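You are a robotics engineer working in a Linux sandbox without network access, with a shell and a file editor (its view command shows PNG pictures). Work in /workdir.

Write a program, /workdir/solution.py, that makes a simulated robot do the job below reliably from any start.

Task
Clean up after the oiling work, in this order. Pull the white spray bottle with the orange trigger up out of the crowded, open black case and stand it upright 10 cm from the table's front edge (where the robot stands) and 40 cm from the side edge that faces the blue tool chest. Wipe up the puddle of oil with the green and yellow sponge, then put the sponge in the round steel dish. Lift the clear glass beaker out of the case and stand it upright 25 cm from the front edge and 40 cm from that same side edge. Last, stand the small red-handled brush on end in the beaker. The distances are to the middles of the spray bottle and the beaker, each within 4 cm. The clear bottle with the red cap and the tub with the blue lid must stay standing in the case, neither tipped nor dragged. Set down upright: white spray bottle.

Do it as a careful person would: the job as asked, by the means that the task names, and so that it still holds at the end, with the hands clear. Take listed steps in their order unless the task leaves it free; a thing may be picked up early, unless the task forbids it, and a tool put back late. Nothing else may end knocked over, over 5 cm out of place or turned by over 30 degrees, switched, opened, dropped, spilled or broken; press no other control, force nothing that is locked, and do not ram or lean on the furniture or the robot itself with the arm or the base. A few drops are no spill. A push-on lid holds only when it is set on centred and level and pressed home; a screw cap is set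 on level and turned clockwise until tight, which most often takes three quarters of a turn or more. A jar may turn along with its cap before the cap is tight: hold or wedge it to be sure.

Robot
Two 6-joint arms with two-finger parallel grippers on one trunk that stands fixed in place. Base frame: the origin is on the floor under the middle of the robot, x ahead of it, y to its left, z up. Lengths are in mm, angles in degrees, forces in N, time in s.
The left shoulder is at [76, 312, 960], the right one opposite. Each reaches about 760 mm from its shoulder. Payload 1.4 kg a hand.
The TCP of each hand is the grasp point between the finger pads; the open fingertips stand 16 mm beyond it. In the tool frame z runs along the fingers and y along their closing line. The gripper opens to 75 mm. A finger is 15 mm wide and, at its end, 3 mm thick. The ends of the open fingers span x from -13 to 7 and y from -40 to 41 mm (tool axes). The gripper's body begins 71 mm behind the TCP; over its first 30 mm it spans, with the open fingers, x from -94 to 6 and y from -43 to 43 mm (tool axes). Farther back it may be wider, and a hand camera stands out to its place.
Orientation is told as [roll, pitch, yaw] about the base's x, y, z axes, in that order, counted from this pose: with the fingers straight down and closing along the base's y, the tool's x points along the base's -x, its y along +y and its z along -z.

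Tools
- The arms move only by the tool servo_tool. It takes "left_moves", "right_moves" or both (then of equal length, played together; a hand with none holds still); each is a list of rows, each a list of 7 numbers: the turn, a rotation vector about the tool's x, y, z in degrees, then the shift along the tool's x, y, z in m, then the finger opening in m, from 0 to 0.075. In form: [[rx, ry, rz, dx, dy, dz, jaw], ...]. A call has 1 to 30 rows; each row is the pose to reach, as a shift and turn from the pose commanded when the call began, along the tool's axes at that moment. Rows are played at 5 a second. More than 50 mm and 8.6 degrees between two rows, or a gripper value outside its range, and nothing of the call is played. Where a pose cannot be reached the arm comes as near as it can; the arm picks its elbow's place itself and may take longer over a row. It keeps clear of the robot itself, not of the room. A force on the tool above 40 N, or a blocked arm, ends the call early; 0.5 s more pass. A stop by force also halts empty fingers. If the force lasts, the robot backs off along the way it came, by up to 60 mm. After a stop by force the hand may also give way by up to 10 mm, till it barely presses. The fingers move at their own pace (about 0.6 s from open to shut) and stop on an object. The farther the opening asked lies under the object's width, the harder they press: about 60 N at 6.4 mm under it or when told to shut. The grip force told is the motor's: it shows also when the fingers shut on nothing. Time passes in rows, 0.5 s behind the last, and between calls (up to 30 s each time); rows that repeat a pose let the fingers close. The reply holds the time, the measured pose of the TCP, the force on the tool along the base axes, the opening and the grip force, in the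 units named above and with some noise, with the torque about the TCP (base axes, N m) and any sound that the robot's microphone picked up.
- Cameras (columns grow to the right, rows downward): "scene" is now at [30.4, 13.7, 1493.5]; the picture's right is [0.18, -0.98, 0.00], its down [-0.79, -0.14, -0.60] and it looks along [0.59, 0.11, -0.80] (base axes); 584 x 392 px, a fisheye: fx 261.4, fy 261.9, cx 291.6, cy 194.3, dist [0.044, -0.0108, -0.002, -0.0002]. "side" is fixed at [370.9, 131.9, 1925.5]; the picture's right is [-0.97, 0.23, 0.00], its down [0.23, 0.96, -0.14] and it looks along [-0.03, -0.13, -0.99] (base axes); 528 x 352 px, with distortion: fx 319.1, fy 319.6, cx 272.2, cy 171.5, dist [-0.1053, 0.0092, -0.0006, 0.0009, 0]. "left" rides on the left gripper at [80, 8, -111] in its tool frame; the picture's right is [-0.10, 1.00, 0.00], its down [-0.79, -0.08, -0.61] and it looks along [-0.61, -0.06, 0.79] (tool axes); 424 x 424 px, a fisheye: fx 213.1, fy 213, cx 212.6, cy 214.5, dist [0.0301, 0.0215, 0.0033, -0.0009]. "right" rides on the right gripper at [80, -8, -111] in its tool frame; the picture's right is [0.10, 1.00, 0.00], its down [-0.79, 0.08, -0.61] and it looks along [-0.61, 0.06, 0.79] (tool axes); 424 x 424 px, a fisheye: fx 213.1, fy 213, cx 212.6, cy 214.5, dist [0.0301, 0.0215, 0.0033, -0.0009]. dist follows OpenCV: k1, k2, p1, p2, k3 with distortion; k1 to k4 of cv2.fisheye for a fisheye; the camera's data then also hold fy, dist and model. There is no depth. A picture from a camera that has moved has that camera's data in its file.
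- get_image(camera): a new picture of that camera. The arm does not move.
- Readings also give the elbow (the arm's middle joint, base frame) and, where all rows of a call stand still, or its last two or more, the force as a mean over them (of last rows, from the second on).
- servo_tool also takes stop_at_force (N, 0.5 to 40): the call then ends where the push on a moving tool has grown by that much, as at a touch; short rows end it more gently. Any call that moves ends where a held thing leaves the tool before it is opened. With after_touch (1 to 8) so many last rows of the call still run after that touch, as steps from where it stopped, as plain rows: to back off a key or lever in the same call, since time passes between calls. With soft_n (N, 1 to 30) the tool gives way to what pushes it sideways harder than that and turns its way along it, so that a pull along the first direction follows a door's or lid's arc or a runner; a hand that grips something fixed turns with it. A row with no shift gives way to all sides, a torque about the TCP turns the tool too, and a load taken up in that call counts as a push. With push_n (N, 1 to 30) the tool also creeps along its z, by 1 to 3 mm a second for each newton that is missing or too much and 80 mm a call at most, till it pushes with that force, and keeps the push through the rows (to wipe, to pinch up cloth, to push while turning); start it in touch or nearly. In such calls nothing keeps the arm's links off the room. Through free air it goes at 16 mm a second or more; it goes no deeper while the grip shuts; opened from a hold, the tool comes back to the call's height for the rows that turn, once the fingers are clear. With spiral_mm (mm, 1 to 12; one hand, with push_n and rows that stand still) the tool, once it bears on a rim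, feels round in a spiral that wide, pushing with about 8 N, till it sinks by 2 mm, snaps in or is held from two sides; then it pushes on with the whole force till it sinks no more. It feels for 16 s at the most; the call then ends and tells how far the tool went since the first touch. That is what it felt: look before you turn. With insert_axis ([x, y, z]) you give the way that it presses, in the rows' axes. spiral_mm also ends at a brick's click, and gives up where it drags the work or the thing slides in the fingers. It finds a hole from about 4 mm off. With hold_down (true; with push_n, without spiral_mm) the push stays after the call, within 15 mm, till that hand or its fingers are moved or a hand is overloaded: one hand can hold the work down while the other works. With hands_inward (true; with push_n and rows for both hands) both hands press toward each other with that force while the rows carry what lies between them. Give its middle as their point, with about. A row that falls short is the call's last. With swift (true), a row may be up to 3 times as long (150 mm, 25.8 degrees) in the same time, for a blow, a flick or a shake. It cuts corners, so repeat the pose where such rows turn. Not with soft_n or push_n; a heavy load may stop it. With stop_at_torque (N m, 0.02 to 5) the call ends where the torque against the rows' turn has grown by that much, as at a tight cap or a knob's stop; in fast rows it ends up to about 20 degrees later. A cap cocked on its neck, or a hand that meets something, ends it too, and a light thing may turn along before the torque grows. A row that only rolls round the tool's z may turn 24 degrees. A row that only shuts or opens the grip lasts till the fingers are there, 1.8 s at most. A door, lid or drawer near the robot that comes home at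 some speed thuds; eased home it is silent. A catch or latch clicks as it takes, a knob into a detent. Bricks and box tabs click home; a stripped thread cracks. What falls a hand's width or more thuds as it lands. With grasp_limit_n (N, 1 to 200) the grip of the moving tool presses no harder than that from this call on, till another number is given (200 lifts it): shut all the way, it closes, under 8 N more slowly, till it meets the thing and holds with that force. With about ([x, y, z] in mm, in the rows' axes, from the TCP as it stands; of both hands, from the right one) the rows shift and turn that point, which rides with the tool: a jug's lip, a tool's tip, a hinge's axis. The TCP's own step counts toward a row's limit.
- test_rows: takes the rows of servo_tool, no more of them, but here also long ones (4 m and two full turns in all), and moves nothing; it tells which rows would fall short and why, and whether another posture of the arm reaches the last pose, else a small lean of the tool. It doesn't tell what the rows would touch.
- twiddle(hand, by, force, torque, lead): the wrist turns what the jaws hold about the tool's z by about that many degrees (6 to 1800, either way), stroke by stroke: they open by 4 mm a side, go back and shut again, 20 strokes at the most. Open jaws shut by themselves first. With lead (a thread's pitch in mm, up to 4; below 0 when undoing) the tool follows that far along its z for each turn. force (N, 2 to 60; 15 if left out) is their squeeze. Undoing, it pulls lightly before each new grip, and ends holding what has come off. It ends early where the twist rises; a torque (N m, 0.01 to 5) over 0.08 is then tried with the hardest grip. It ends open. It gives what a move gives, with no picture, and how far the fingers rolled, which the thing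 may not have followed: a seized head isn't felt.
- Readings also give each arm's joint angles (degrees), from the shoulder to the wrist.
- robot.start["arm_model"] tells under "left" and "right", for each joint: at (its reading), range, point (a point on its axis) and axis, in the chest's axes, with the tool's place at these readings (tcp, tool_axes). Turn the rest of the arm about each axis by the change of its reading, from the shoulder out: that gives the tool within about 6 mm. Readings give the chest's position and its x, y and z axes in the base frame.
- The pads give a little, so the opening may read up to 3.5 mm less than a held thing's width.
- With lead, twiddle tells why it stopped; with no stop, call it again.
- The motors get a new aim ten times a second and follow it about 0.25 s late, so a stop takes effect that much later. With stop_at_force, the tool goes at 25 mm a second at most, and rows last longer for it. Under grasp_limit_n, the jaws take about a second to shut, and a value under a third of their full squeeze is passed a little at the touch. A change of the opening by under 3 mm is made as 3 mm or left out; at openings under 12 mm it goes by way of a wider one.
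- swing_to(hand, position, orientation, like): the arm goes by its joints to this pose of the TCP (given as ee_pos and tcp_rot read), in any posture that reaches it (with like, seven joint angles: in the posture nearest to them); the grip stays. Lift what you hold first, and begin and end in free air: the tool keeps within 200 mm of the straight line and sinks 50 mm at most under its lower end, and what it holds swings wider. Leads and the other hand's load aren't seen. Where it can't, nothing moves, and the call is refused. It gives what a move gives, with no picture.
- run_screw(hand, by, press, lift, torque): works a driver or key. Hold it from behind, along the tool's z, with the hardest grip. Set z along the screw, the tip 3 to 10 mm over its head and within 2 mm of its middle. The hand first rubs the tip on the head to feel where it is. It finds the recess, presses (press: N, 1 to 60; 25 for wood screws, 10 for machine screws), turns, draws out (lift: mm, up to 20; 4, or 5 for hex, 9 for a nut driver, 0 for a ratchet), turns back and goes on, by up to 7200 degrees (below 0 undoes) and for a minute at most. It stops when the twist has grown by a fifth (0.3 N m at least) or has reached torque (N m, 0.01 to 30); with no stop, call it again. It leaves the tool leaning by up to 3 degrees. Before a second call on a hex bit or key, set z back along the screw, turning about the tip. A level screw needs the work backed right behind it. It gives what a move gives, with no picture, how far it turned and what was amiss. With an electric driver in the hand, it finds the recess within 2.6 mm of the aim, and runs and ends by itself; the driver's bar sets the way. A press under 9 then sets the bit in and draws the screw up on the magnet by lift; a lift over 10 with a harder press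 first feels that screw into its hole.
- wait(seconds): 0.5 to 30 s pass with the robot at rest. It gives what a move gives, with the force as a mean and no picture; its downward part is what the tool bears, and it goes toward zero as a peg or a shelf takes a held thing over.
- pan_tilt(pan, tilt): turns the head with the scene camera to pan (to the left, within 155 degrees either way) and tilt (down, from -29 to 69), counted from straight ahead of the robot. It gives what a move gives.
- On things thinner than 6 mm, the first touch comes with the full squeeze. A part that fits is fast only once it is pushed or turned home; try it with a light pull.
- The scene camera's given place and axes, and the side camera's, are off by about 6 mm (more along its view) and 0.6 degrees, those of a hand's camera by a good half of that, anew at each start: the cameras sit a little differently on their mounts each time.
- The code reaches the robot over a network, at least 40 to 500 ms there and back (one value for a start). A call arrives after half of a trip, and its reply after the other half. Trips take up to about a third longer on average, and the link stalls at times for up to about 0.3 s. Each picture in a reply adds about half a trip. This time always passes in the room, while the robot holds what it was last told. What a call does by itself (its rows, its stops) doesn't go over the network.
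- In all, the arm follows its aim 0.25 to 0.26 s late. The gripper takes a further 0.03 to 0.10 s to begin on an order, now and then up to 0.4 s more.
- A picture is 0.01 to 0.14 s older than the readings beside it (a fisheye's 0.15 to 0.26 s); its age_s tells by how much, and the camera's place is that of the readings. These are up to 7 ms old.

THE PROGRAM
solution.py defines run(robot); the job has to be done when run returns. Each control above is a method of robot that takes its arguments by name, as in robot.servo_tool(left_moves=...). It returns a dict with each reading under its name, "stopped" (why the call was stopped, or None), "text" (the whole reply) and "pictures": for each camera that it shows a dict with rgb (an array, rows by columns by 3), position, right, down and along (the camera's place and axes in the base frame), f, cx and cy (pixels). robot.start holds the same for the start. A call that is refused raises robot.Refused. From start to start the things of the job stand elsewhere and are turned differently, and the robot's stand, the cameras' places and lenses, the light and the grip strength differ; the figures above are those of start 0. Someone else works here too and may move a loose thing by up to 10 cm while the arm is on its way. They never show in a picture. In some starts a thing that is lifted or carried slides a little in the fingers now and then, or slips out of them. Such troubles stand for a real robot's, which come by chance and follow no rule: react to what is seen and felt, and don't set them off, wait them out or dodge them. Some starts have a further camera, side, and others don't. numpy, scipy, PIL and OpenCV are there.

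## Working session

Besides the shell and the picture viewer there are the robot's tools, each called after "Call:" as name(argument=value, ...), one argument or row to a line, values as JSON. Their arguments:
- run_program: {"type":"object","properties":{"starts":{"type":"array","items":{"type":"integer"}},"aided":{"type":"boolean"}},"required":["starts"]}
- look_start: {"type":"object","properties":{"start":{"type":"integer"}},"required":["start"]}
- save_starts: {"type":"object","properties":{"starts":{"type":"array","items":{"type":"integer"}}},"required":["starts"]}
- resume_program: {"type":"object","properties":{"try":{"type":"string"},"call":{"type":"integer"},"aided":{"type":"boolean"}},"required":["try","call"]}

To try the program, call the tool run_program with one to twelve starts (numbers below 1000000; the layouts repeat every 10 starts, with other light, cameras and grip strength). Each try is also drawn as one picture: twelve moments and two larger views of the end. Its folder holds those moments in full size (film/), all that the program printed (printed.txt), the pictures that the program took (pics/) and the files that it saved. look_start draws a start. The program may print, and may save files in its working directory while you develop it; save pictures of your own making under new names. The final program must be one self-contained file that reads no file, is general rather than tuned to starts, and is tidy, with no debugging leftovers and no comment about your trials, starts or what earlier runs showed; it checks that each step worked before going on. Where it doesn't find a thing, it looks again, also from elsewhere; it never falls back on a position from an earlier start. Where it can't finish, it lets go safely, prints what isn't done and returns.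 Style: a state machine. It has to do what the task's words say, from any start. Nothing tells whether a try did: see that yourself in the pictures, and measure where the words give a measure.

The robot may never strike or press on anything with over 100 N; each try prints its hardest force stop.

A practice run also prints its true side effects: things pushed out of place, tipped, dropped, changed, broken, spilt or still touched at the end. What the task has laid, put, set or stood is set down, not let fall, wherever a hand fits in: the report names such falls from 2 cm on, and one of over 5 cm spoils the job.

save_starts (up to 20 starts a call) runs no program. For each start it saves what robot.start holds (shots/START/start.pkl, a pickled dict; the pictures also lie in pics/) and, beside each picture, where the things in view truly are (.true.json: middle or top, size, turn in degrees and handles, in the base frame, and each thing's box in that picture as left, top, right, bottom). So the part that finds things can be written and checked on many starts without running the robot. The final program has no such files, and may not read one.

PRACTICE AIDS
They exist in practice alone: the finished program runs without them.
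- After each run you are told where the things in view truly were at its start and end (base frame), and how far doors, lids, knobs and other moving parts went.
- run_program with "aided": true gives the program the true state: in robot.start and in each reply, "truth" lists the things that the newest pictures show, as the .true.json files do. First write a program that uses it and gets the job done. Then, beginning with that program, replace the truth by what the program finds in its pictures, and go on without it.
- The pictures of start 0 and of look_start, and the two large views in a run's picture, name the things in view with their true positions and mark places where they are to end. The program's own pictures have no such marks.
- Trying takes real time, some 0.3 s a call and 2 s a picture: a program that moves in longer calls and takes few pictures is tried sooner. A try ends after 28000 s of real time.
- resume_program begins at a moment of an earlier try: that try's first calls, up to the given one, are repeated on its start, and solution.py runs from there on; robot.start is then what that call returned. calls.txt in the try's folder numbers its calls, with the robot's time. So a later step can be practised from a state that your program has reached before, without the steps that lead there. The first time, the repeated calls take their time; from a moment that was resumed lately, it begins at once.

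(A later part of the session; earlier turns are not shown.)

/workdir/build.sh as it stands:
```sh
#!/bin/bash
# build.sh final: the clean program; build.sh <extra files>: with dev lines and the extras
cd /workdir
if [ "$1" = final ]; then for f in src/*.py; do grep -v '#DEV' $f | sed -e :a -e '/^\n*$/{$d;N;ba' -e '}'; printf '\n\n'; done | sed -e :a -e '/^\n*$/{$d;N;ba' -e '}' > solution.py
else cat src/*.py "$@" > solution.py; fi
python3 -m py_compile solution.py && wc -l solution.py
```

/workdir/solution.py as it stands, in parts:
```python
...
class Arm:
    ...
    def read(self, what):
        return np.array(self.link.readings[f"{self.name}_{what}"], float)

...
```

```bash
cd /workdir && sed -n 1030,1520p solution.py
```

```text
            self.follow(pose, step=8)
        self.settle(target, tolerance)

    def descend(self, target):
        """Creep to a pose with open fingers, but back off if they land on something."""
        for pose in [*line(self.pose, target, 14), target]:
            self.follow(pose, step=8)
            miss = position(pose) - position(self.pose)
            if norm(miss) > (9 if pose is target else 20):
                self.follow(shift(-2 * miss) @ self.pose)
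                raise Trouble(f"the {self.name} hand is held back")
        self.settle(target, 2.2)

    def set_jaw(self, jaw, **options):
        self.jaw = jaw
        self.play(self.reading[None], hold=4, **options)

    def look(self, table):
        """A picture from the hand, posed by the wood grain or else by the calibration."""
        view = self.link.picture(self.name)
        calibration = self.calibration
        camera = invert(self.reading) @ view.pose
        view.pose = self.pose @ calibration.mount() @ camera
        gap = float(self.read("finger_gap"))
        if gap > self.jaw - 2 and self.jaw > 30:
            calibration.learn_mount(view, camera, gap)
        view.pose = self.pose @ calibration.mount() @ camera
        fingers = finger_points(gap)
        for part in (fingers[fingers[:, 1] < 0], fingers[fingers[:, 1] > 0], PALM):
            view.hide(transform(self.pose, part))
        if self.load and not self.load.kind.glass:
            view.hide(transform(self.pose, self.load.points))
        found = table.register(view, search=False) if calibration.fixes else None
        found = found or table.register(view, search=True)
        if found:
            calibration.learn_pose(self.joints, view.pose, *found)
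        view.pose = self.pose @ calibration.mount() @ camera
        return view


# ------------------------------------------------------------------ planning

SHOULDERS = np.array([[60.0, 300.0, 940.0], [60.0, -300.0, 940.0]])
CLUTTER = 22.0
RANDOM = np.random.default_rng(0)


def shortfall(value, wanted):
    """0 from the wanted value on, growing to 1 at zero."""
    return np.maximum(1 - value / wanted, 0) ** 2


class Planner:
    """Rates poses of one arm and finds its ways between the things and the other arm."""

    def __init__(self, arm, other, things, jaw=None, load=None):
        self.arm, self.things, self.load = arm, things, load
        self.other = np.vstack([other.chain.balls(other.joints),
                                self._hand(other.pose, other.jaw, other.load)])
        self.jaw = arm.jaw if jaw is None else jaw

    @staticmethod
    def _hand(poses, jaw, load):
        balls = [at_height(finger_points(jaw), 0), HAND_BALLS]
        balls = np.vstack(balls + [at_height(load.points, 0)] if load else balls)
        centres = transform(poses, balls[:, :3])
        return np.concatenate([centres, np.broadcast_to(balls[:, 3:], centres[..., :1].shape)], -1)

    def clearance(self, joints, working=False):
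        """The room round the arm; working fingers and their load may come down to the table."""
        poses = self.arm.pose_at(joints)
        hand = self._hand(poses, self.jaw, self.load)
        balls = np.concatenate([hand, self.arm.chain.balls(joints)], -2)
        centres, radii = balls[..., :3], balls[..., 3]
        height = centres[..., 2] - radii - TABLE_Z
        gaps = [np.where(radii > 0, height - 10, np.inf) if working else height - CLUTTER]
        gaps += [thing.distance(centres) - radii for thing in self.things]
        gaps += [norm(centres - ball[:3]) - ball[3] - radii - 20 for ball in self.other[::4]]
        gaps.append(norm(centres[..., :2]) - radii - 150)
        gaps = [np.min(gaps, (0, -1))]
        for shoulder in SHOULDERS:
            gaps.append((norm(hand[..., :3] - shoulder) - hand[..., 3] - 105).min(-1))
        return np.min(gaps, 0)

    def rate(self, poses, room=30.0, working=True, near=None):
        """How awkward each pose is; infinite where it is out of reach or touches something.

        With near, a posture, it also counts how far the joints have to turn from there.
        """
        joints, margins = self.arm.solve(poses)
        costs = np.full(margins.shape, np.inf)
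        reached = margins > 2.5
        gaps = self.clearance(joints[reached], working)
        costs[reached] = np.where(gaps > room / 7, 2 * shortfall(gaps, room)
                                  + shortfall(margins[reached], 18), np.inf)
        return costs if near is None else costs + (norm(joints - near) / 150) ** 2

    def _bent_way(self, postures_of, spread, length):
        """The postures of the direct way, bent by a few sine waves until it is clear."""
        parts = np.linspace(0, 1, int(np.clip(length / 18, 6, 40)))[:, None]
        waves = np.sin(np.pi * parts * [1, 2, 3]) / [1, 2, 3]
        bends = np.zeros((1, 3, len(spread)))
        for attempt in range(14):
            joints, margins = postures_of(parts, waves @ bends)
            gaps = self.clearance(joints)
            wanted = np.minimum(30, np.minimum(gaps[0, 0] + length * parts / 3,
                                               gaps[0, -1] + length * (1 - parts) / 3))[:, 0]
            lack = np.maximum(wanted - gaps, 0) + 3 * np.maximum(min(margins[0, 0], 2) - margins, 0)
            clear = (gaps >= np.minimum(wanted - 5, 8)).all(1) \
                & (margins.min(1) >= min(margins[0, 0], 0) - 1)
            costs = (lack ** 2).mean(1) + 2 * ((bends / spread) ** 2).sum((1, 2)) + 15 * ~clear
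            best = costs.argmin()
            if clear[best] and (lack[best].max() < 4 + attempt or attempt >= 8):
                return joints[best]
            sizes = np.linspace(0, 0.8 ** (attempt % 9), 40)[:, None, None]
            bends = bends[best] + sizes * spread * RANDOM.normal(size=(40, 3, len(spread)))
        raise Trouble(f"the {self.arm.name} arm has no clear way")

    def way_to_posture(self, goal):
        """A way by the joints."""
        start, chain = self.arm.joints, self.arm.chain

        def postures_of(parts, bends):
            joints = start + parts * (goal - start) + bends
            return joints, chain.margin(joints)

        poses = chain.forward(np.linspace(start, goal, 8))[0]
        length = norm(np.diff(transform(poses, HAND_BALLS[:, :3]), axis=0)).sum(0).max()
        return self._bent_way(postures_of, np.array([14.0, 14, 14, 14, 10, 14]), length)

    def level_way(self, goal):
        """A way on which the load stays upright and low."""
        start = self.arm.pose
        change = difference(goal, start)

        def postures_of(parts, bends):
            return self.arm.solve(nudged(start, parts * change + bends))

        length = norm(change[3:]) + 2 * norm(change[:3])
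        return self._bent_way(postures_of, np.array([2.0, 2, 12, 40, 40, 8]), length)


# ------------------------------------------------------------------ the bench

SPOTS = {SPRAY: (100, 400), BEAKER: (250, 400)}
CONTAINERS = {SPONGE: DISH, BRUSH: BEAKER}
FLOORS = {CASE: 3.0, DISH: 14.0}
PACKED = (BOTTLE, SPRAY, TUB)
OPAQUE = (*PACKED, SPONGE)
SHARING = ({SPONGE, DISH}, {BRUSH, BEAKER}, {UPRIGHT_BRUSH, BEAKER})


class Bench:
    """What is known of the table: the things on it, the puddle and the bare wood."""

    def __init__(self, views):
        self.table = Table(views)
        self.things = {}
        for kind in (*PACKED, CASE, SPONGE, BRUSH, DISH):
            self.sight(kind, views)
        if CASE not in self.things:
            raise Trouble("the case is not in sight")
        oil = cv2.morphologyEx(self.oil_in(views), cv2.MORPH_OPEN, disc(3))
        count, labels, stats, _ = cv2.connectedComponentsWithStats(oil)
        if count < 2:
            raise Trouble("the puddle is not in sight")
        self.puddle = (labels == 1 + stats[1:, 4].argmax()).astype(np.uint8)
        bare = self.table.wood | (cv2.dilate(self.puddle, disc(5)) > 0)
        for kind in {SPONGE, BRUSH} & set(self.things):
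            bare |= self.things[kind].distance(self.table.CELLS + 5 * UP) < 22
        bare &= self.table.inside > 0
        self.room = cv2.distanceTransform(bare.astype(np.uint8), cv2.DIST_L2, 5) * self.table.STEP

    def floor(self, kind, place):
        """How far over the table a thing stands at a place."""
        for holder, height in FLOORS.items():
            if holder is not kind and holder in self.things:
                if self.things[holder].distance(at_height(place, TABLE_Z + 26)) < -1:
                    return height
        return 0.0

    def _screen(self, views, kind=None):
        bodies = [transform(thing.pose, slab) for thing in self.things.values()
                  if thing.kind in OPAQUE and thing.kind is not kind for slab in thing.kind.slabs]
        for view in views:
            view.screen(bodies)

    def sight(self, kind, views, around=None, within=130.0):
        """Locate a thing, anywhere or around a place; tells whether it was found."""
        known, places = self.things.get(kind), self.table.places
        if around is not None:
            places = places[norm(places - around) < within]
        for other in self.things.values():
            pair = {kind, other.kind}
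            if other is not known and CASE not in pair and pair not in SHARING:
                places = places[other.distance(at_height(places, TABLE_Z + 8)) > 12]
        if not len(places):
            return False
        self._screen(views, kind)
        floor = 0.0 if around is None else self.floor(kind, around)
        contents = [self.things[held] for held in PACKED if kind is CASE and held in self.things]
        thing = locate(kind, views, places, floor, contents)
        if self.floor(kind, thing.place) != floor:
            nearest = places[np.argsort(norm(places - thing.place))[:180]]
            thing = locate(kind, views, nearest, self.floor(kind, thing.place), contents)
        if known and kind.period == 180 and abs(wrap(yaw_of(thing.pose) - yaw_of(known.pose))) > 90:
            thing = replace(thing, pose=thing.pose @ turn(0, 0, 180))
        if thing.score < kind.enough * (0.8 if known and thing.agrees(known) else 1.0):
            return False
        self.things[kind] = thing
        return True

    def refresh(self, kind, views):
        """Locate a thing near where it was; tells whether it was found."""
        return kind in self.things and self.sight(kind, views, self.things[kind].place)

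    def gap_in_case(self):
        """The middle of the room that the opaque things leave in the case."""
        points = patch(np.arange(-55, 56, 5), np.arange(-105, 106, 5), 45)
        points = transform(self.things[CASE].pose, points)
        room = np.full(len(points), 50.0)
        for kind in set(PACKED) & set(self.things):
            room = np.minimum(room, self.things[kind].distance(points))
        return points[room > room.max() - 10].mean(0)

    @property
    def puddle_places(self):
        return self.table.CELLS[self.puddle > 0]

    def oil_in(self, views):
        """The cells of the table that show oil."""
        cells = self.table.CELLS
        self._screen(views)
        oil = blur(np.mean([colour_cue(view, "oil", cells)[0] for view in views], 0), 0.6) > 0.4
        oil &= (self.table.inside > 5) & (cells[..., 0] < 750)
        for thing in self.things.values():
            oil &= thing.distance(cells + 5 * UP) > 12
        return oil.astype(np.uint8)

    def oil_left(self, view):
        """The places in and round the puddle that still show oil; None if it is partly hidden."""
        cells = self.table.CELLS
        left = cells[(self.oil_in([view]) & cv2.dilate(self.puddle, disc(7))) > 0]
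        if len(left) >= 5:
            return left
        return left[:0] if colour_cue(view, "oil", self.puddle_places)[1].mean() > 0.9 else None

    def is_puddle(self, places):
        """Whether oily places are more than a few drops or marks in the wood account for."""
        return len(places) > 0.1 * self.puddle.sum()

    def target(self, kind):
        """The place where a thing belongs."""
        if kind in SPOTS:
            return self.table.spot(*SPOTS[kind])
        return self.things[CONTAINERS[kind]].place

    def in_place(self, kind):
        """Whether the spray bottle, the beaker or the sponge was last seen where it belongs."""
        return kind in self.things and norm(self.things[kind].place - self.target(kind)) < 26

    def sponge_in_dish(self, view):
        """Whether the sponge shows in the dish's mouth, whichever way up it lies."""
        points = patch(np.arange(-60, 61, 5), np.arange(-60, 61, 5), 44)
        points = transform(self.things[DISH].pose, points[norm(points[:, :2]) < 60])
        return view.at(view.layers["foam"], points).mean() > 0.15

    def brush_stands(self, views):
        """Whether all views show the red handle at the same places in the beaker's mouth."""
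        points = patch(np.arange(-32, 33, 4), np.arange(-32, 33, 4), np.arange(98, 130, 4))
        points = transform(self.things[BEAKER].pose, points[norm(points[:, :2]) < 33])
        red = np.min([view.at(view.layers["red"], points) for view in views], 0) > 0.4
        return red.sum() >= 8

    def goals(self, kind):
        """The poses in which a thing may be set down where it belongs, with a cost for each."""
        tilts, offsets, pivot, stance = (0,), (0,), 0, np.eye(4)
        if kind is BRUSH:
            tilts, pivot, stance = (-12, 0, 12), 44, turn(0, 90, 0) @ shift(-43, 0, -6)
        elif kind is SPONGE:
            tilts, offsets, pivot = (-16, -8, 0, 8, 16), (0, -9), 12
        yaws, tilts, offsets = grid(np.arange(0, 360, 15), tilts, offsets).reshape(-1, 3).T
        x, y = self.target(kind)
        pivots = raised(on_table(x + offsets, y, yaws), pivot)
        costs = abs(tilts) / 24 + abs(offsets) / 25
        return pivots @ turn(tilts[:, None] * [0, 1, 0]) @ stance, costs

    def free_poses(self, kind, around):
        """Poses near a place in which a thing would rest on bare wood, with a cost for each."""
        offsets = np.arange(-240, 241, 30)
        x, y, yaws = grid(offsets, offsets, np.arange(0, 360, 20)).reshape(-1, 3).T
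        poses = on_table(around[0] + x, around[1] + y, yaws)
        points = transform(poses, kind.hull)
        room = [sample(self.room, self.table.cell(points))]
        room += [thing.distance(points) - 10 for thing in self.things.values()]
        room = np.min(room, (0, -1))
        costs = 2 * shortfall(room, 35) + (np.hypot(x, y) / 250) ** 2
        return poses[room > 8], costs[room > 8]


# ------------------------------------------------------------------ handling

@dataclass(frozen=True, eq=False)
class Handling:
    """How a kind of thing is taken and set down.

    stances: (yaw, place, cost) of the upright tool in the thing's frame; the place turns with the
        yaw.
    leans: (angle, cost) by which the tool may be tilted from there, across its closing line.
    skews: (roll, slant, cost) for where nothing else reaches; the closing line is tilted by the
        roll, and turned by the slant from lying square to the thing.
    jaw: the opening before and after. widths: between which openings the thing is held.
    hover, near: from how high over the grip the hand takes its first and its last look.
    lift, drop: how high the thing is after the grasp, and before it goes down where it belongs.
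    """
    stances: list
    leans: list
    jaw: float
    force: float
    widths: tuple
    hover: float
    near: float
    lift: float
    drop: float
    skews: tuple = ()

    def _choices(self):
        return itertools.product(self.stances, self.leans, ((0, 0, 0), *self.skews))

    def _grips(self, slanted):
        poses = []
        for (yaw, place, _), (lean, _), (roll, slant, _) in self._choices():
            tilted = turn(roll, 0, 0) @ tool_pose([0, 0, 0], slanted * slant, lean) @ shift(4, 0, 0)
            lowest = transform(tilted, finger_points(10))[:, 2].min()
            sideways = transform(tilted, [[0, 0, 12]])[0, 1]
            poses.append(turn(0, 0, yaw) @ shift(place - np.array([0, sideways, 16 + lowest]))
                         @ tilted)
        return np.array(poses)

    @cached_property
    def grips(self):
        """The tool's poses in the thing's frame; tilted fingers shut as low as upright ones."""
        return self._grips(slanted=True)

    @cached_property
    def squared(self):
        """The same grips once the shutting fingers have turned the thing square between them."""
        return self._grips(slanted=False)

    @cached_property
    def costs(self):
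        return np.array([sum(part[-1] for part in choice) for choice in self._choices()])


def rated_leans(first, last, step=10, best=0, span=45):
    return [(lean, ((lean - best) / span) ** 2) for lean in range(first, last + 1, step)]


HANDLING = {
    SPRAY: Handling(
        stances=[(yaw, (0, 0, 208), 0) for yaw in (0, 180)],
        leans=rated_leans(-30, 30), skews=((-4, 0, 1.5), (4, 0, 1.5)),
        jaw=54, force=60, widths=(15, 36), hover=65, near=42, lift=45, drop=45),
    SPONGE: Handling(
        stances=[(yaw, (x, 0, 26), -x / 40) for yaw in (0, 180) for x in (0, -18)],
        leans=rated_leans(-20, 45, step=5),
        jaw=OPEN, force=12, widths=(20, 69), hover=70, near=34, lift=45, drop=68),
    BEAKER: Handling(
        stances=[(yaw, (0, y, 81), 0) for yaw in range(0, 360, 15) for y in (-34, 34)],
        leans=rated_leans(0, 50, best=15, span=25),
        jaw=36, force=60, widths=(1.5, 16), hover=80, near=41, lift=45, drop=45),
    BRUSH: Handling(
        stances=[(0, (-54, 0, 17), 0), (180, (54, 0, 17), 0),
                 (0, (26, 0, 17), 0.8), (180, (-26, 0, 17), 0.8)],
        leans=rated_leans(-30, 50), skews=((-10, 0, 2), (10, 0, 2), (0, -30, 4), (0, 30, 4)),
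        jaw=51, force=45, widths=(12, 43), hover=60, near=24, lift=45, drop=140),
}
SEARCH_SPOTS = ((150, 150), (350, 150), (150, 400), (350, 400), (150, 650), (350, 650))


class Job:
    """The two arms at the bench, and what they can do there."""

    def __init__(self, robot):
        self.link = Link(robot)
        self.left, self.right = self.arms = Arm(self.link, "left"), Arm(self.link, "right")
        self.bench = None
        self.variety = 0.0
        self.regrasps = Counter()

    def cheapest(self, costs, complaint):
        """The index of the least cost; after troubles, nearly as good choices get their turn."""
        if not np.isfinite(costs).any():
            raise Trouble(complaint)
        return (costs + self.variety * RANDOM.random(costs.shape)).argmin()

    # ---- moving

    def other(self, arm):
        return self.left if arm is self.right else self.right

    def planner(self, arm, without=(), **options):
        things = [thing for kind, thing in self.bench.things.items() if kind not in without]
        return Planner(arm, self.other(arm), things, **{"load": arm.load, **options})

    def travel(self, arm, pose):
        arm.sweep(self.planner(arm).way_to_posture(arm.solve(pose)[0]), step=24 if arm.load else 36)
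        arm.settle(pose, 3)

    def park(self, arm):
        if abs(arm.joints - arm.parked).max() > 6:
            arm.sweep(self.planner(arm).way_to_posture(arm.parked))

    def rise(self, arm, height):
        """Go up; where the wrist asks for it, lean out about the load's foot or the fingers."""
        foot = transform(arm.pose, arm.load.points)[:, 2].min() if arm.load else arm.pose[2, 3]
        arm.creep(arm.eased(raised(arm.pose, height), arm.pose[2, 3] - foot), 17, 4)

    # ---- seeing

    def survey(self, pan):
        """Clear the head camera's sight and find the table and the things on it."""
        self.link.call("pan_tilt", pan=pan, tilt=58)
        for arm in self.arms:
            if abs(arm.joints - arm.parked).max() > 6:
                x, y, z = position(arm.pose)
                arm.follow(tool_pose([x, y, max(z + 40, 1000)], 0, 20))
                arm.sweep(np.linspace(arm.joints, arm.parked, 20))
        self.bench = Bench([self.link.picture("scene") for _ in range(2)])

    def overview(self):
        """A picture from the head, with both arms out of its way."""
        for arm in self.arms:
            self.park(arm)
        return self.link.picture("scene")

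    def view_from_hand(self, arm, target, earlier=()):
        """A picture of a point, clear of tall things and from a side that earlier views lack."""
        azimuth = arm.chain.azimuth(target)
        choices = list(itertools.product(range(-90, 91, 15), (0, 15, 30, 45), (130, 180, 230)))
        aside = -100 if arm.load else -25
        poses = np.array([tool_pose(target, azimuth + yaw, lean) @ shift(aside, 0, -back)
                          for yaw, lean, back in choices])
        room = 60 if arm.calibration.fixes else 120
        costs = self.planner(arm).rate(poses, room, working=False)
        costs += [(yaw / 150) ** 2 + (lean / 60) ** 2 + ((back - 200) / 120) ** 2
                  for yaw, lean, back in choices]
        cameras = transform(poses, [HAND_CAMERA])
        for view in earlier:
            costs += 3 * shortfall(norm(cameras[:, 0] - position(view.pose)), 250)
        sight_lines = target + np.linspace(0, 1, 12)[:, None] * (cameras - target)
        for thing in self.bench.things.values():
            if thing.kind in (SPRAY, BOTTLE) and thing.distance(target) > 5:
                costs += shortfall(np.maximum(thing.distance(sight_lines).min(1), 0), 35)
        index = self.cheapest(costs, f"the {arm.name} hand has no place to look from")
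        self.travel(arm, poses[index])
        return arm.look(self.bench.table)

    def look_into_case(self):
        """Locate all that stands in the case, from several sides."""
        bench, views = self.bench, []
        case = bench.things[CASE]
        for _ in range(4):
            views.append(self.view_from_hand(self.left, bench.gap_in_case() + 20 * UP, views))
            missing = [kind for kind in (*PACKED, BEAKER)
                       if not bench.sight(kind, views, case.place, 150)]
            if len(views) > 1 and not missing:
                return
        for kind in missing:
            self.find(self.left, kind)

    def find_nearby(self, arm, kind):
        """Look for a thing where it was, and from a second side if it is not just there.

        Gives the views that show it, or none.
        """
        bench, views = self.bench, []
        while kind in bench.things and len(views) < 2:
            expected = bench.things[kind]
            middle = transform(expected.pose, kind.hull).mean(0)
            views.append(self.view_from_hand(arm, middle, views))
            found = bench.refresh(kind, views)
            if found and (len(views) > 1 or bench.things[kind].agrees(expected)):
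                return views
        return []

    def find(self, arm, kind):
        """Look for a thing: where it was, then from the head, then all over the table."""
        bench = self.bench
        if self.find_nearby(arm, kind):
            return
```

```bash
cd /workdir && sed -n 1520,2001p solution.py
```

```text
            return
        if bench.sight(kind, [self.overview()]) and self.find_nearby(arm, kind):
            return
        for spot in SEARCH_SPOTS:
            place = bench.table.spot(*spot)
            if norm(place - arm.chain.points[0, :2]) < 680:
                view = self.view_from_hand(arm, at_height(place, TABLE_Z + 60))
                if bench.sight(kind, [view], place, 220) and self.find_nearby(arm, kind):
                    return
        raise Trouble(f"the {kind.name} is nowhere in sight")

    # ---- choosing grips and places

    def grip_planner(self, arm, kind, at_goal):
        """A planner for fingers open round a thing; round the sponge they may enter the dish."""
        without = (kind, DISH) if kind is SPONGE and at_goal else (kind,)
        return self.planner(arm, without, jaw=HANDLING[kind].jaw, load=None)

    def rate_grips(self, arm, kind, poses, chosen=np.s_[:]):
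        """How awkward it is to take a thing at each of these poses with each of its grips."""
        handling = HANDLING[kind]
        planner = self.grip_planner(arm, kind, kind is SPONGE and self.bench.in_place(kind))
        tools = poses[..., None, :, :] @ handling.grips[chosen]
        return handling.costs[chosen] + planner.rate(tools) + planner.rate(raised(tools, 28))

    def rate_goals(self, arm, kind, grip, near=None):
        """The poses in which a thing may end, and how awkward each is with this grip."""
        goals, costs = self.bench.goals(kind)
        planner = self.grip_planner(arm, kind, at_goal=True)
        tools = goals @ grip
        costs += planner.rate(tools, near=near)
        costs += planner.rate(raised(tools, HANDLING[kind].drop - 18))
        if kind is BRUSH:
            costs += planner.rate(tools @ shift(0, 0, -45))
        return goals, costs

    def regrasp_cost(self, kind):
        """How much awkwardness it is worth to set a thing aside and take it anew."""
        return (1.9, 4.0, 12.0)[min(self.regrasps[kind], 2)]

    def choose_grip(self, arm, kind):
        """The index of the grip that best takes a thing and brings it on, in one go or two."""
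        handling, pose = HANDLING[kind], self.bench.things[kind].pose
        costs = self.rate_grips(arm, kind, pose)
        totals = costs + self.regrasp_cost(kind)
        for index in np.argsort(costs):
            if costs[index] < totals.min() + self.variety:
                joints = arm.solve(pose @ handling.grips[index])[0]
                onward = self.rate_goals(arm, kind, handling.squared[index], joints)[1].min()
                totals[index] = min(totals[index], costs[index] + onward)
        index = self.cheapest(totals, f"the {arm.name} hand has no grip for the {kind.name}")
        return index

    def rate_onward(self, arm, kind, poses):
        """How awkward it is to take a thing at each of these poses and bring it to its goal."""
        handling = HANDLING[kind]
        onward = np.array([self.rate_goals(arm, kind, grip)[1].min() if cost < 2.5 else np.inf
                           for grip, cost in zip(handling.squared, handling.costs)])
        chosen = np.argsort(onward + handling.costs)[:8]
        return (self.rate_grips(arm, kind, poses, chosen) + onward[chosen]).min(1)

    def choose_rest(self, arm, for_good):
        """A free pose for the load; unless it stays there, one from which it is brought on well."""
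        kind, grip = arm.load.kind, arm.load.grip
        rests, costs = self.bench.free_poses(kind, position(arm.pose @ invert(grip))[:2])
        if not len(rests):
            raise Trouble(f"there is no free place for the {kind.name}")
        planner = self.planner(arm, jaw=HANDLING[kind].jaw, load=None)
        tools = rests @ grip
        reach = planner.rate(tools, near=arm.joints) + planner.rate(raised(tools, 28))
        best = np.argsort(np.where(np.isfinite(reach), costs, np.inf))[:300]
        rests, costs = rests[best], (costs + reach)[best]
        if not for_good:
            costs += self.rate_onward(arm, kind, rests)
        index = self.cheapest(costs, f"no resting place suits the {kind.name}")
        return rests[index]

    # ---- taking and setting down

    def holds(self, arm):
        least, most = HANDLING[arm.load.kind].widths
        return least < arm.read("finger_gap") < most

    def check_hold(self, arm):
        if not self.holds(arm):
            raise Trouble(f"the {arm.load.kind.name} is not between the fingers")

    def keeps_place(self, arm, kind):
        """Look at a thing under the hand; tells whether it is still where it was."""
        bench, expected = self.bench, self.bench.things[kind]
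        if not bench.refresh(kind, [arm.look(bench.table)]):
            raise Trouble(f"the {kind.name} is not where it was")
        return bench.things[kind].agrees(expected)

    def approach(self, arm, kind):
        """Bring the open fingers just over a thing, following it if it moves.

        Gives the index of the grip that they are set for.
        """
        things, handling = self.bench.things, HANDLING[kind]
        for _ in range(4):
            index = self.choose_grip(arm, kind)
            grip = handling.grips[index]
            self.travel(arm, arm.eased(raised(things[kind].pose @ grip, handling.hover), 0))
            if self.keeps_place(arm, kind):
                arm.jaw = handling.jaw
                arm.creep(arm.eased(raised(things[kind].pose @ grip, handling.near), 0), 20, 2)
                if self.keeps_place(arm, kind):
                    return index
                self.rise(arm, handling.hover - handling.near)
        raise Trouble(f"the {kind.name} does not keep its place")

    def straddle(self, arm, grip):
        """Get the fingers round the sponge, which is nearly as wide as they open.

        One finger goes down first, well outside it, and nudges it so that the other has room.
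        """
        sponge, ways = self.bench.things[SPONGE], []
        pose = sponge.pose @ grip
        for side in (-1, 1):
            outwards = side * pose[:3, 1]
            tip = transform(pose, [[0, side * OPEN / 2, 16]])[0]
            rolled = shift(tip) @ turn(21 * np.cross(UP, outwards)) @ shift(-tip) @ pose
            stages = ((rolled, 6, 32), (rolled, 6, 10), (rolled, -8.5, 10),
                      (pose, -7, 5), (pose, -4, 0))
            ways.append([shift(out * outwards + up * UP) @ base for base, out, up in stages])
        costs = self.planner(arm, (SPONGE,)).rate(np.array(ways)).sum(1)
        if np.isfinite(costs).any():
            *way, last = ways[costs.argmin()]
            for waypoint in way:
                arm.creep(waypoint, 11, 2)
            self.bench.things[SPONGE] = replace(sponge, pose=last @ invert(grip))

    def take(self, arm, kind):
        """Grasp a thing and lift it."""
        bench, handling = self.bench, HANDLING[kind]
        index = self.approach(arm, kind)
        grip = handling.grips[index]
        if kind is SPONGE:
            self.straddle(arm, grip)
        else:
            arm.settle(arm.eased(raised(bench.things[kind].pose @ grip, handling.near), 0), 1.2)
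        pose = bench.things[kind].pose @ grip
        arm.descend(pose)
        del bench.things[kind]
        arm.load = Load(kind, handling.squared[index] @ invert(pose) @ arm.pose)
        arm.set_jaw(0, grasp_limit_n=handling.force)
        self.check_hold(arm)
        self.rise(arm, handling.lift)
        self.check_hold(arm)

    def carry(self, arm, pose, height):
        """Bring the load over a pose; what may topple stays upright and low on the way."""
        tool = pose @ arm.load.grip
        above = arm.eased(raised(tool, height), tool[2, 3] - TABLE_Z)
        if arm.load.kind in SPOTS:
            arm.sweep(self.planner(arm).level_way(above), step=20)
            arm.settle(above, 3)
        else:
            self.travel(arm, above)
        self.check_hold(arm)

    def touch_down(self, arm, pose):
        """Lower the load until it bears on something; tells how far over this pose that is."""
        start = arm.pose
        height, lag = start[2, 3] - pose[2, 3], 0.0
        foot = pose[2, 3] - TABLE_Z
        arm.settle(arm.eased(raised(pose, height), foot))
        while lag < np.clip(height + 5, 7, 22) and height > -25:
            depth = np.clip(height - 12, 5, 14)
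            arm.follow(arm.eased(raised(pose, height - depth), foot), step=5)
            sunk = height - (arm.pose[2, 3] - pose[2, 3])
            height -= sunk
            lag = lag + depth - sunk if sunk < 0.45 * depth else 0.0
        if abs(height) > 22:
            arm.creep(start, 17, 4)
            raise Trouble(f"the {arm.load.kind.name} does not come to rest at the right height")
        arm.follow(raised(arm.pose, 0.7 * lag))
        return height

    def let_go(self, arm):
        """Open the fingers and withdraw them, noting where the load was left."""
        kind = arm.load.kind
        pose = arm.pose @ invert(arm.load.grip)
        arm.load = None
        middle = transform(pose, kind.hull).mean(0)[:2]
        if kind is BRUSH and abs(pose[2, 0]) > 0.7 and norm(middle - self.bench.target(kind)) < 40:
            kind, pose = UPRIGHT_BRUSH, self.bench.things[BEAKER].pose
        place = position(pose)[:2]
        self.bench.things[kind] = Thing(kind, raised(on_table(*place, yaw_of(pose)),
                                                     self.bench.floor(kind, place)))
        if kind is UPRIGHT_BRUSH:
            arm.set_jaw(HANDLING[BRUSH].jaw)
            arm.creep(arm.pose @ shift(0, 0, -45), 20, 4)
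        else:
            arm.set_jaw(HANDLING[kind].jaw)
            self.rise(arm, HANDLING[kind].hover)
        arm.jaw = OPEN

    def set_down(self, arm, pose):
        self.touch_down(arm, pose @ arm.load.grip)
        self.check_hold(arm)
        self.let_go(arm)

    def set_aside(self, arm, for_good=False):
        """Set the load down on bare wood, for good or to be taken again with a better grip."""
        rest = self.choose_rest(arm, for_good)
        self.carry(arm, rest, HANDLING[arm.load.kind].lift)
        arm.look(self.bench.table)
        self.set_down(arm, rest)

    def deliver(self, arm):
        """Set the load down where it belongs; False if it had better be taken anew for that."""
        kind = arm.load.kind
        for _ in range(4):
            goals, costs = self.rate_goals(arm, kind, arm.load.grip, arm.joints)
            if not costs.min() < self.regrasp_cost(kind) + 0.4:
                return False
            index = self.cheapest(costs, f"the {kind.name} cannot be brought to its place")
            self.carry(arm, goals[index], HANDLING[kind].drop)
            self.aim(arm)
            fresh, costs = self.rate_goals(arm, kind, arm.load.grip)
            if np.isfinite(costs[index]) and norm(position(fresh[index] - goals[index])) < 15:
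                self.set_down(arm, fresh[index])
                return True
        raise Trouble(f"the place for the {kind.name} does not keep still")

    def aim(self, arm):
        """Look again before the load goes down: at the table and at what it is to go into."""
        bench, kind = self.bench, arm.load.kind
        view = arm.look(bench.table)
        if kind is SPONGE and not bench.refresh(DISH, [view]):
            raise Trouble("the dish is not where it was")
        if kind is BRUSH:
            views = self.find_nearby(self.other(arm), BEAKER)
            self.park(self.other(arm))
            if not (views and bench.in_place(BEAKER)):
                raise Trouble("the beaker is not at its place")
            views.append(self.link.picture("scene"))
            brush = locate_held_brush(views, arm.pose @ invert(arm.load.grip))
            if brush.score > 0.3:
                arm.load = Load(kind, invert(brush.pose) @ arm.pose)

    def bring(self, arm, kind):
        """Take a thing, unless it is in the hand, and set it down where it belongs."""
        for _ in range(3):
            if not arm.load:
                self.take(arm, kind)
            if self.deliver(arm):
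                return
            self.set_aside(arm)
            self.regrasps[kind] += 1
        raise Trouble(f"no grip brings the {kind.name} to its place")

    # ---- wiping

    def wiping_path(self, arm, oil):
        """The tool's poses on a zigzag of the sponge over these places."""
        planner, paths, costs = self.planner(arm), [], []
        for yaw in range(0, 360, 15):
            axes = on_table(*oil.mean(0)[:2], yaw)
            local = transform(invert(axes), oil)[:, :2]
            middle = (local.max(0) + local.min(0)) / 2
            half = np.maximum(np.ptp(local, axis=0) / 2 + 12 - [44, 28], 20)
            lanes = np.linspace(-half[1], half[1], 2 + int(half[1] / 18))
            corners = [(end * half[0] * (-1) ** lane, y)
                       for lane, y in enumerate(lanes) for end in (1, -1)]
            # Each corner may be drawn in towards the middle where something stands in its way.
            drawn_in = np.array(corners)[:, None] * np.linspace(1, 0, 8)[:, None] + middle
            tools = axes @ shift(at_height(drawn_in, 0)) @ arm.load.grip
            ratings = planner.rate(tools, room=28, near=arm.joints) + np.linspace(0, 4, 8)
            paths.append(tools[np.arange(len(corners)), ratings.argmin(1)])
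            costs.append(ratings.min(1).mean())
        return paths[self.cheapest(np.array(costs), "the sponge cannot get at the oil")]

    def wipe(self, arm, oil):
        """Wipe there and back over these places with the sponge in the hand."""
        path = self.wiping_path(arm, oil)
        self.travel(arm, raised(path[0], 40))
        self.check_hold(arm)
        path = raised(path, self.touch_down(arm, path[0]) + 2.5)
        for corner in [*path[1:], *path[-2::-1]]:
            arm.creep(corner, 22, 8)
        self.rise(arm, 45)
        self.check_hold(arm)

    def look_for_oil(self, arm):
        """The places in and round the puddle that still show oil."""
        bench, views = self.bench, []
        for _ in range(3):
            views.append(self.view_from_hand(arm, bench.puddle_places.mean(0), views))
            oil = bench.oil_left(views[-1])
            if oil is not None:
                return oil
        raise Trouble("the place of the puddle is hidden")


# ------------------------------------------------------------------ the state machine

class State(enum.Enum):
    SURVEY = "find the table and the things on it"
    SCAN_CASE = "find the things in the case"
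    SPRAY = "stand the spray bottle at its place"
    WIPE = "wipe up the oil"
    SPONGE = "put the sponge in the dish"
    BEAKER = "stand the beaker at its place"
    BRUSH = "stand the brush in the beaker"
    INSPECT = "check that all of it still holds"
    RECOVER = "get clear after a trouble"
    GIVE_UP = "let go safely"
    END = "end"


STEPS = list(State)[:list(State).index(State.RECOVER)]
ATTEMPTS = 6
# A picture that shows nothing of use may also end in an empty search or a singular fit.
SETBACKS = (Trouble, ValueError, LookupError, cv2.error)


class Machine:
    """Works through the steps in their order; a step counts as done once it is seen to be."""

    def __init__(self, robot):
        self.job = Job(robot)
        self.due = set(STEPS)
        self.failures = Counter()
        self.wiped = False
        self.inspected = False
        self.actions = {
            State.SURVEY: self.survey, State.SCAN_CASE: self.scan_case, State.SPRAY: self.spray,
            State.WIPE: self.wipe, State.SPONGE: self.sponge, State.BEAKER: self.beaker,
            State.BRUSH: self.brush, State.INSPECT: self.inspect,
            State.RECOVER: self.recover, State.GIVE_UP: self.give_up}

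    def run(self):
        state = State.SURVEY
        while state is not State.END:
            self.job.variety = 0.3 * self.failures[state]
            self.due.discard(state)
            try:
                self.actions[state]()
                state = State.END if state is State.GIVE_UP else self.next_step()
            except SETBACKS as trouble:
                print(f"Trying to {state.value}: {trouble}.")
                state = self.after_trouble(state)
        for step in sorted(self.due, key=STEPS.index):
            print(f"Not done: {step.value}.")

    def next_step(self):
        return next((step for step in STEPS if step in self.due), State.END)

    def after_trouble(self, state):
        self.failures[state] += 1
        if state in STEPS:
            self.due.add(state)
        if state is State.GIVE_UP:
            return State.END if self.failures[state] >= 2 else State.GIVE_UP
        return State.RECOVER if self.failures[state] < ATTEMPTS else State.GIVE_UP

    def survey(self):
        self.job.survey(pan=(0, -10, 10)[self.failures[State.SURVEY] % 3])

    def scan_case(self):
        self.job.look_into_case()

    def _stand(self, kind):
        job, arm = self.job, self.job.left
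        job.park(job.right)
        if not arm.load:
            job.find(arm, kind)
        if not job.bench.in_place(kind):
            job.bring(arm, kind)
            if not job.bench.refresh(kind, [arm.look(job.bench.table)]):
                job.find(arm, kind)
        if not job.bench.in_place(kind):
            raise Trouble(f"the {kind.name} is not where it belongs")

    def spray(self):
        self._stand(SPRAY)

    def wipe(self):
        job, arm = self.job, self.job.right
        job.park(job.left)
        if DISH not in job.bench.things:
            job.find(arm, DISH)
        oil = job.look_for_oil(arm) if self.wiped else job.bench.puddle_places
        for _ in range(3):
            if not len(oil):
                return
            if not arm.load:
                self.due.add(State.SPONGE)
                job.find(arm, SPONGE)
                job.take(arm, SPONGE)
            job.wipe(arm, oil)
            self.wiped = True
            oil = job.look_for_oil(arm)
        if job.bench.is_puddle(oil):
            raise Trouble("oil is left on the table")

    def sponge(self):
        job, arm = self.job, self.job.right
        job.park(job.left)
        if self.failures[State.SPONGE] or not arm.load:
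            job.find(arm, DISH)
        if not arm.load:
            if job.bench.sponge_in_dish(arm.look(job.bench.table)):
                return
            job.find(arm, SPONGE)
        job.bring(arm, SPONGE)
        view = arm.look(job.bench.table)
        job.bench.refresh(SPONGE, [view])
        if not job.bench.sponge_in_dish(view):
            raise Trouble("the sponge is not in the dish")

    def beaker(self):
        self._stand(BEAKER)

    def brush(self):
        job, arm, bench = self.job, self.job.right, self.job.bench
        job.park(job.left)
        if UPRIGHT_BRUSH not in bench.things:
            if self.failures[State.BRUSH]:
                job.find(job.left, BEAKER)
                job.park(job.left)
            if not bench.in_place(BEAKER):
                if arm.load:
                    job.set_aside(arm)
                self.due |= {State.BEAKER, State.BRUSH}
                return
            if not arm.load:
                job.find(arm, BRUSH)
            job.bring(arm, BRUSH)
        views = [job.overview()]
        views.append(job.view_from_hand(job.left, position(bench.things[BEAKER].pose) + 90 * UP))
        if not bench.refresh(BEAKER, views[1:]):
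            job.find(job.left, BEAKER)
        if not bench.brush_stands(views):
            bench.things.pop(UPRIGHT_BRUSH, None)
            raise Trouble("the brush does not stand in the beaker")

    def inspect(self):
        job, bench = self.job, self.job.bench
        views = [job.overview()]
        if self.inspected:
            return
        self.inspected = True
        bench.refresh(DISH, views)
        if not (bench.refresh(SPRAY, views) and bench.in_place(SPRAY)):
            self.due.add(State.SPRAY)
        if not bench.sponge_in_dish(views[0]):
            self.due.add(State.SPONGE)
        oil = bench.oil_left(views[0])
        if oil is not None and bench.is_puddle(oil):
            self.due.add(State.WIPE)
        if self.due:
            self.due.add(State.INSPECT)

    def recover(self):
        job = self.job
        if job.bench is None:
            return
        for arm in job.arms:
            if arm.load and not job.holds(arm):
                job.let_go(arm)
            elif job.planner(arm).clearance(arm.joints) < 20:
                job.rise(arm, 30 if arm.load else 60)
            if not arm.load:
                arm.jaw = OPEN

    def give_up(self):
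        job = self.job
        if job.bench is None:
            return
        self.recover()
        for arm in job.arms:
            if arm.load:
                job.set_aside(arm, for_good=True)
            job.park(arm)


def run(robot):
    Machine(robot).run()
```

```bash
cd /workdir && grep -ln "the place turns with the" src/*.py && python3 - <<'E'
import glob
for f in glob.glob('src/*.py'):
    s=open(f).read()
    a="""    stances: (yaw, place, cost) of the upright tool in the thing's frame; the place turns with the
        yaw.
"""
    b="""    stances: (yaw, place, cost) of the upright tool in the thing's frame, turned by that yaw.
"""
    if a in s:
        open(f,'w').write(s.replace(a,b)); print('done',f)
E
./build.sh final; awk 'length>100' solution.py; python3 -m pyflakes solution.py 2>&1 | head; cp -r src dev/src_029; cp solution.py dev/solution_029.py
```

```text
src/60_job.py
done src/60_job.py
2000 solution.py
python3.13: No module named pyflakes
```

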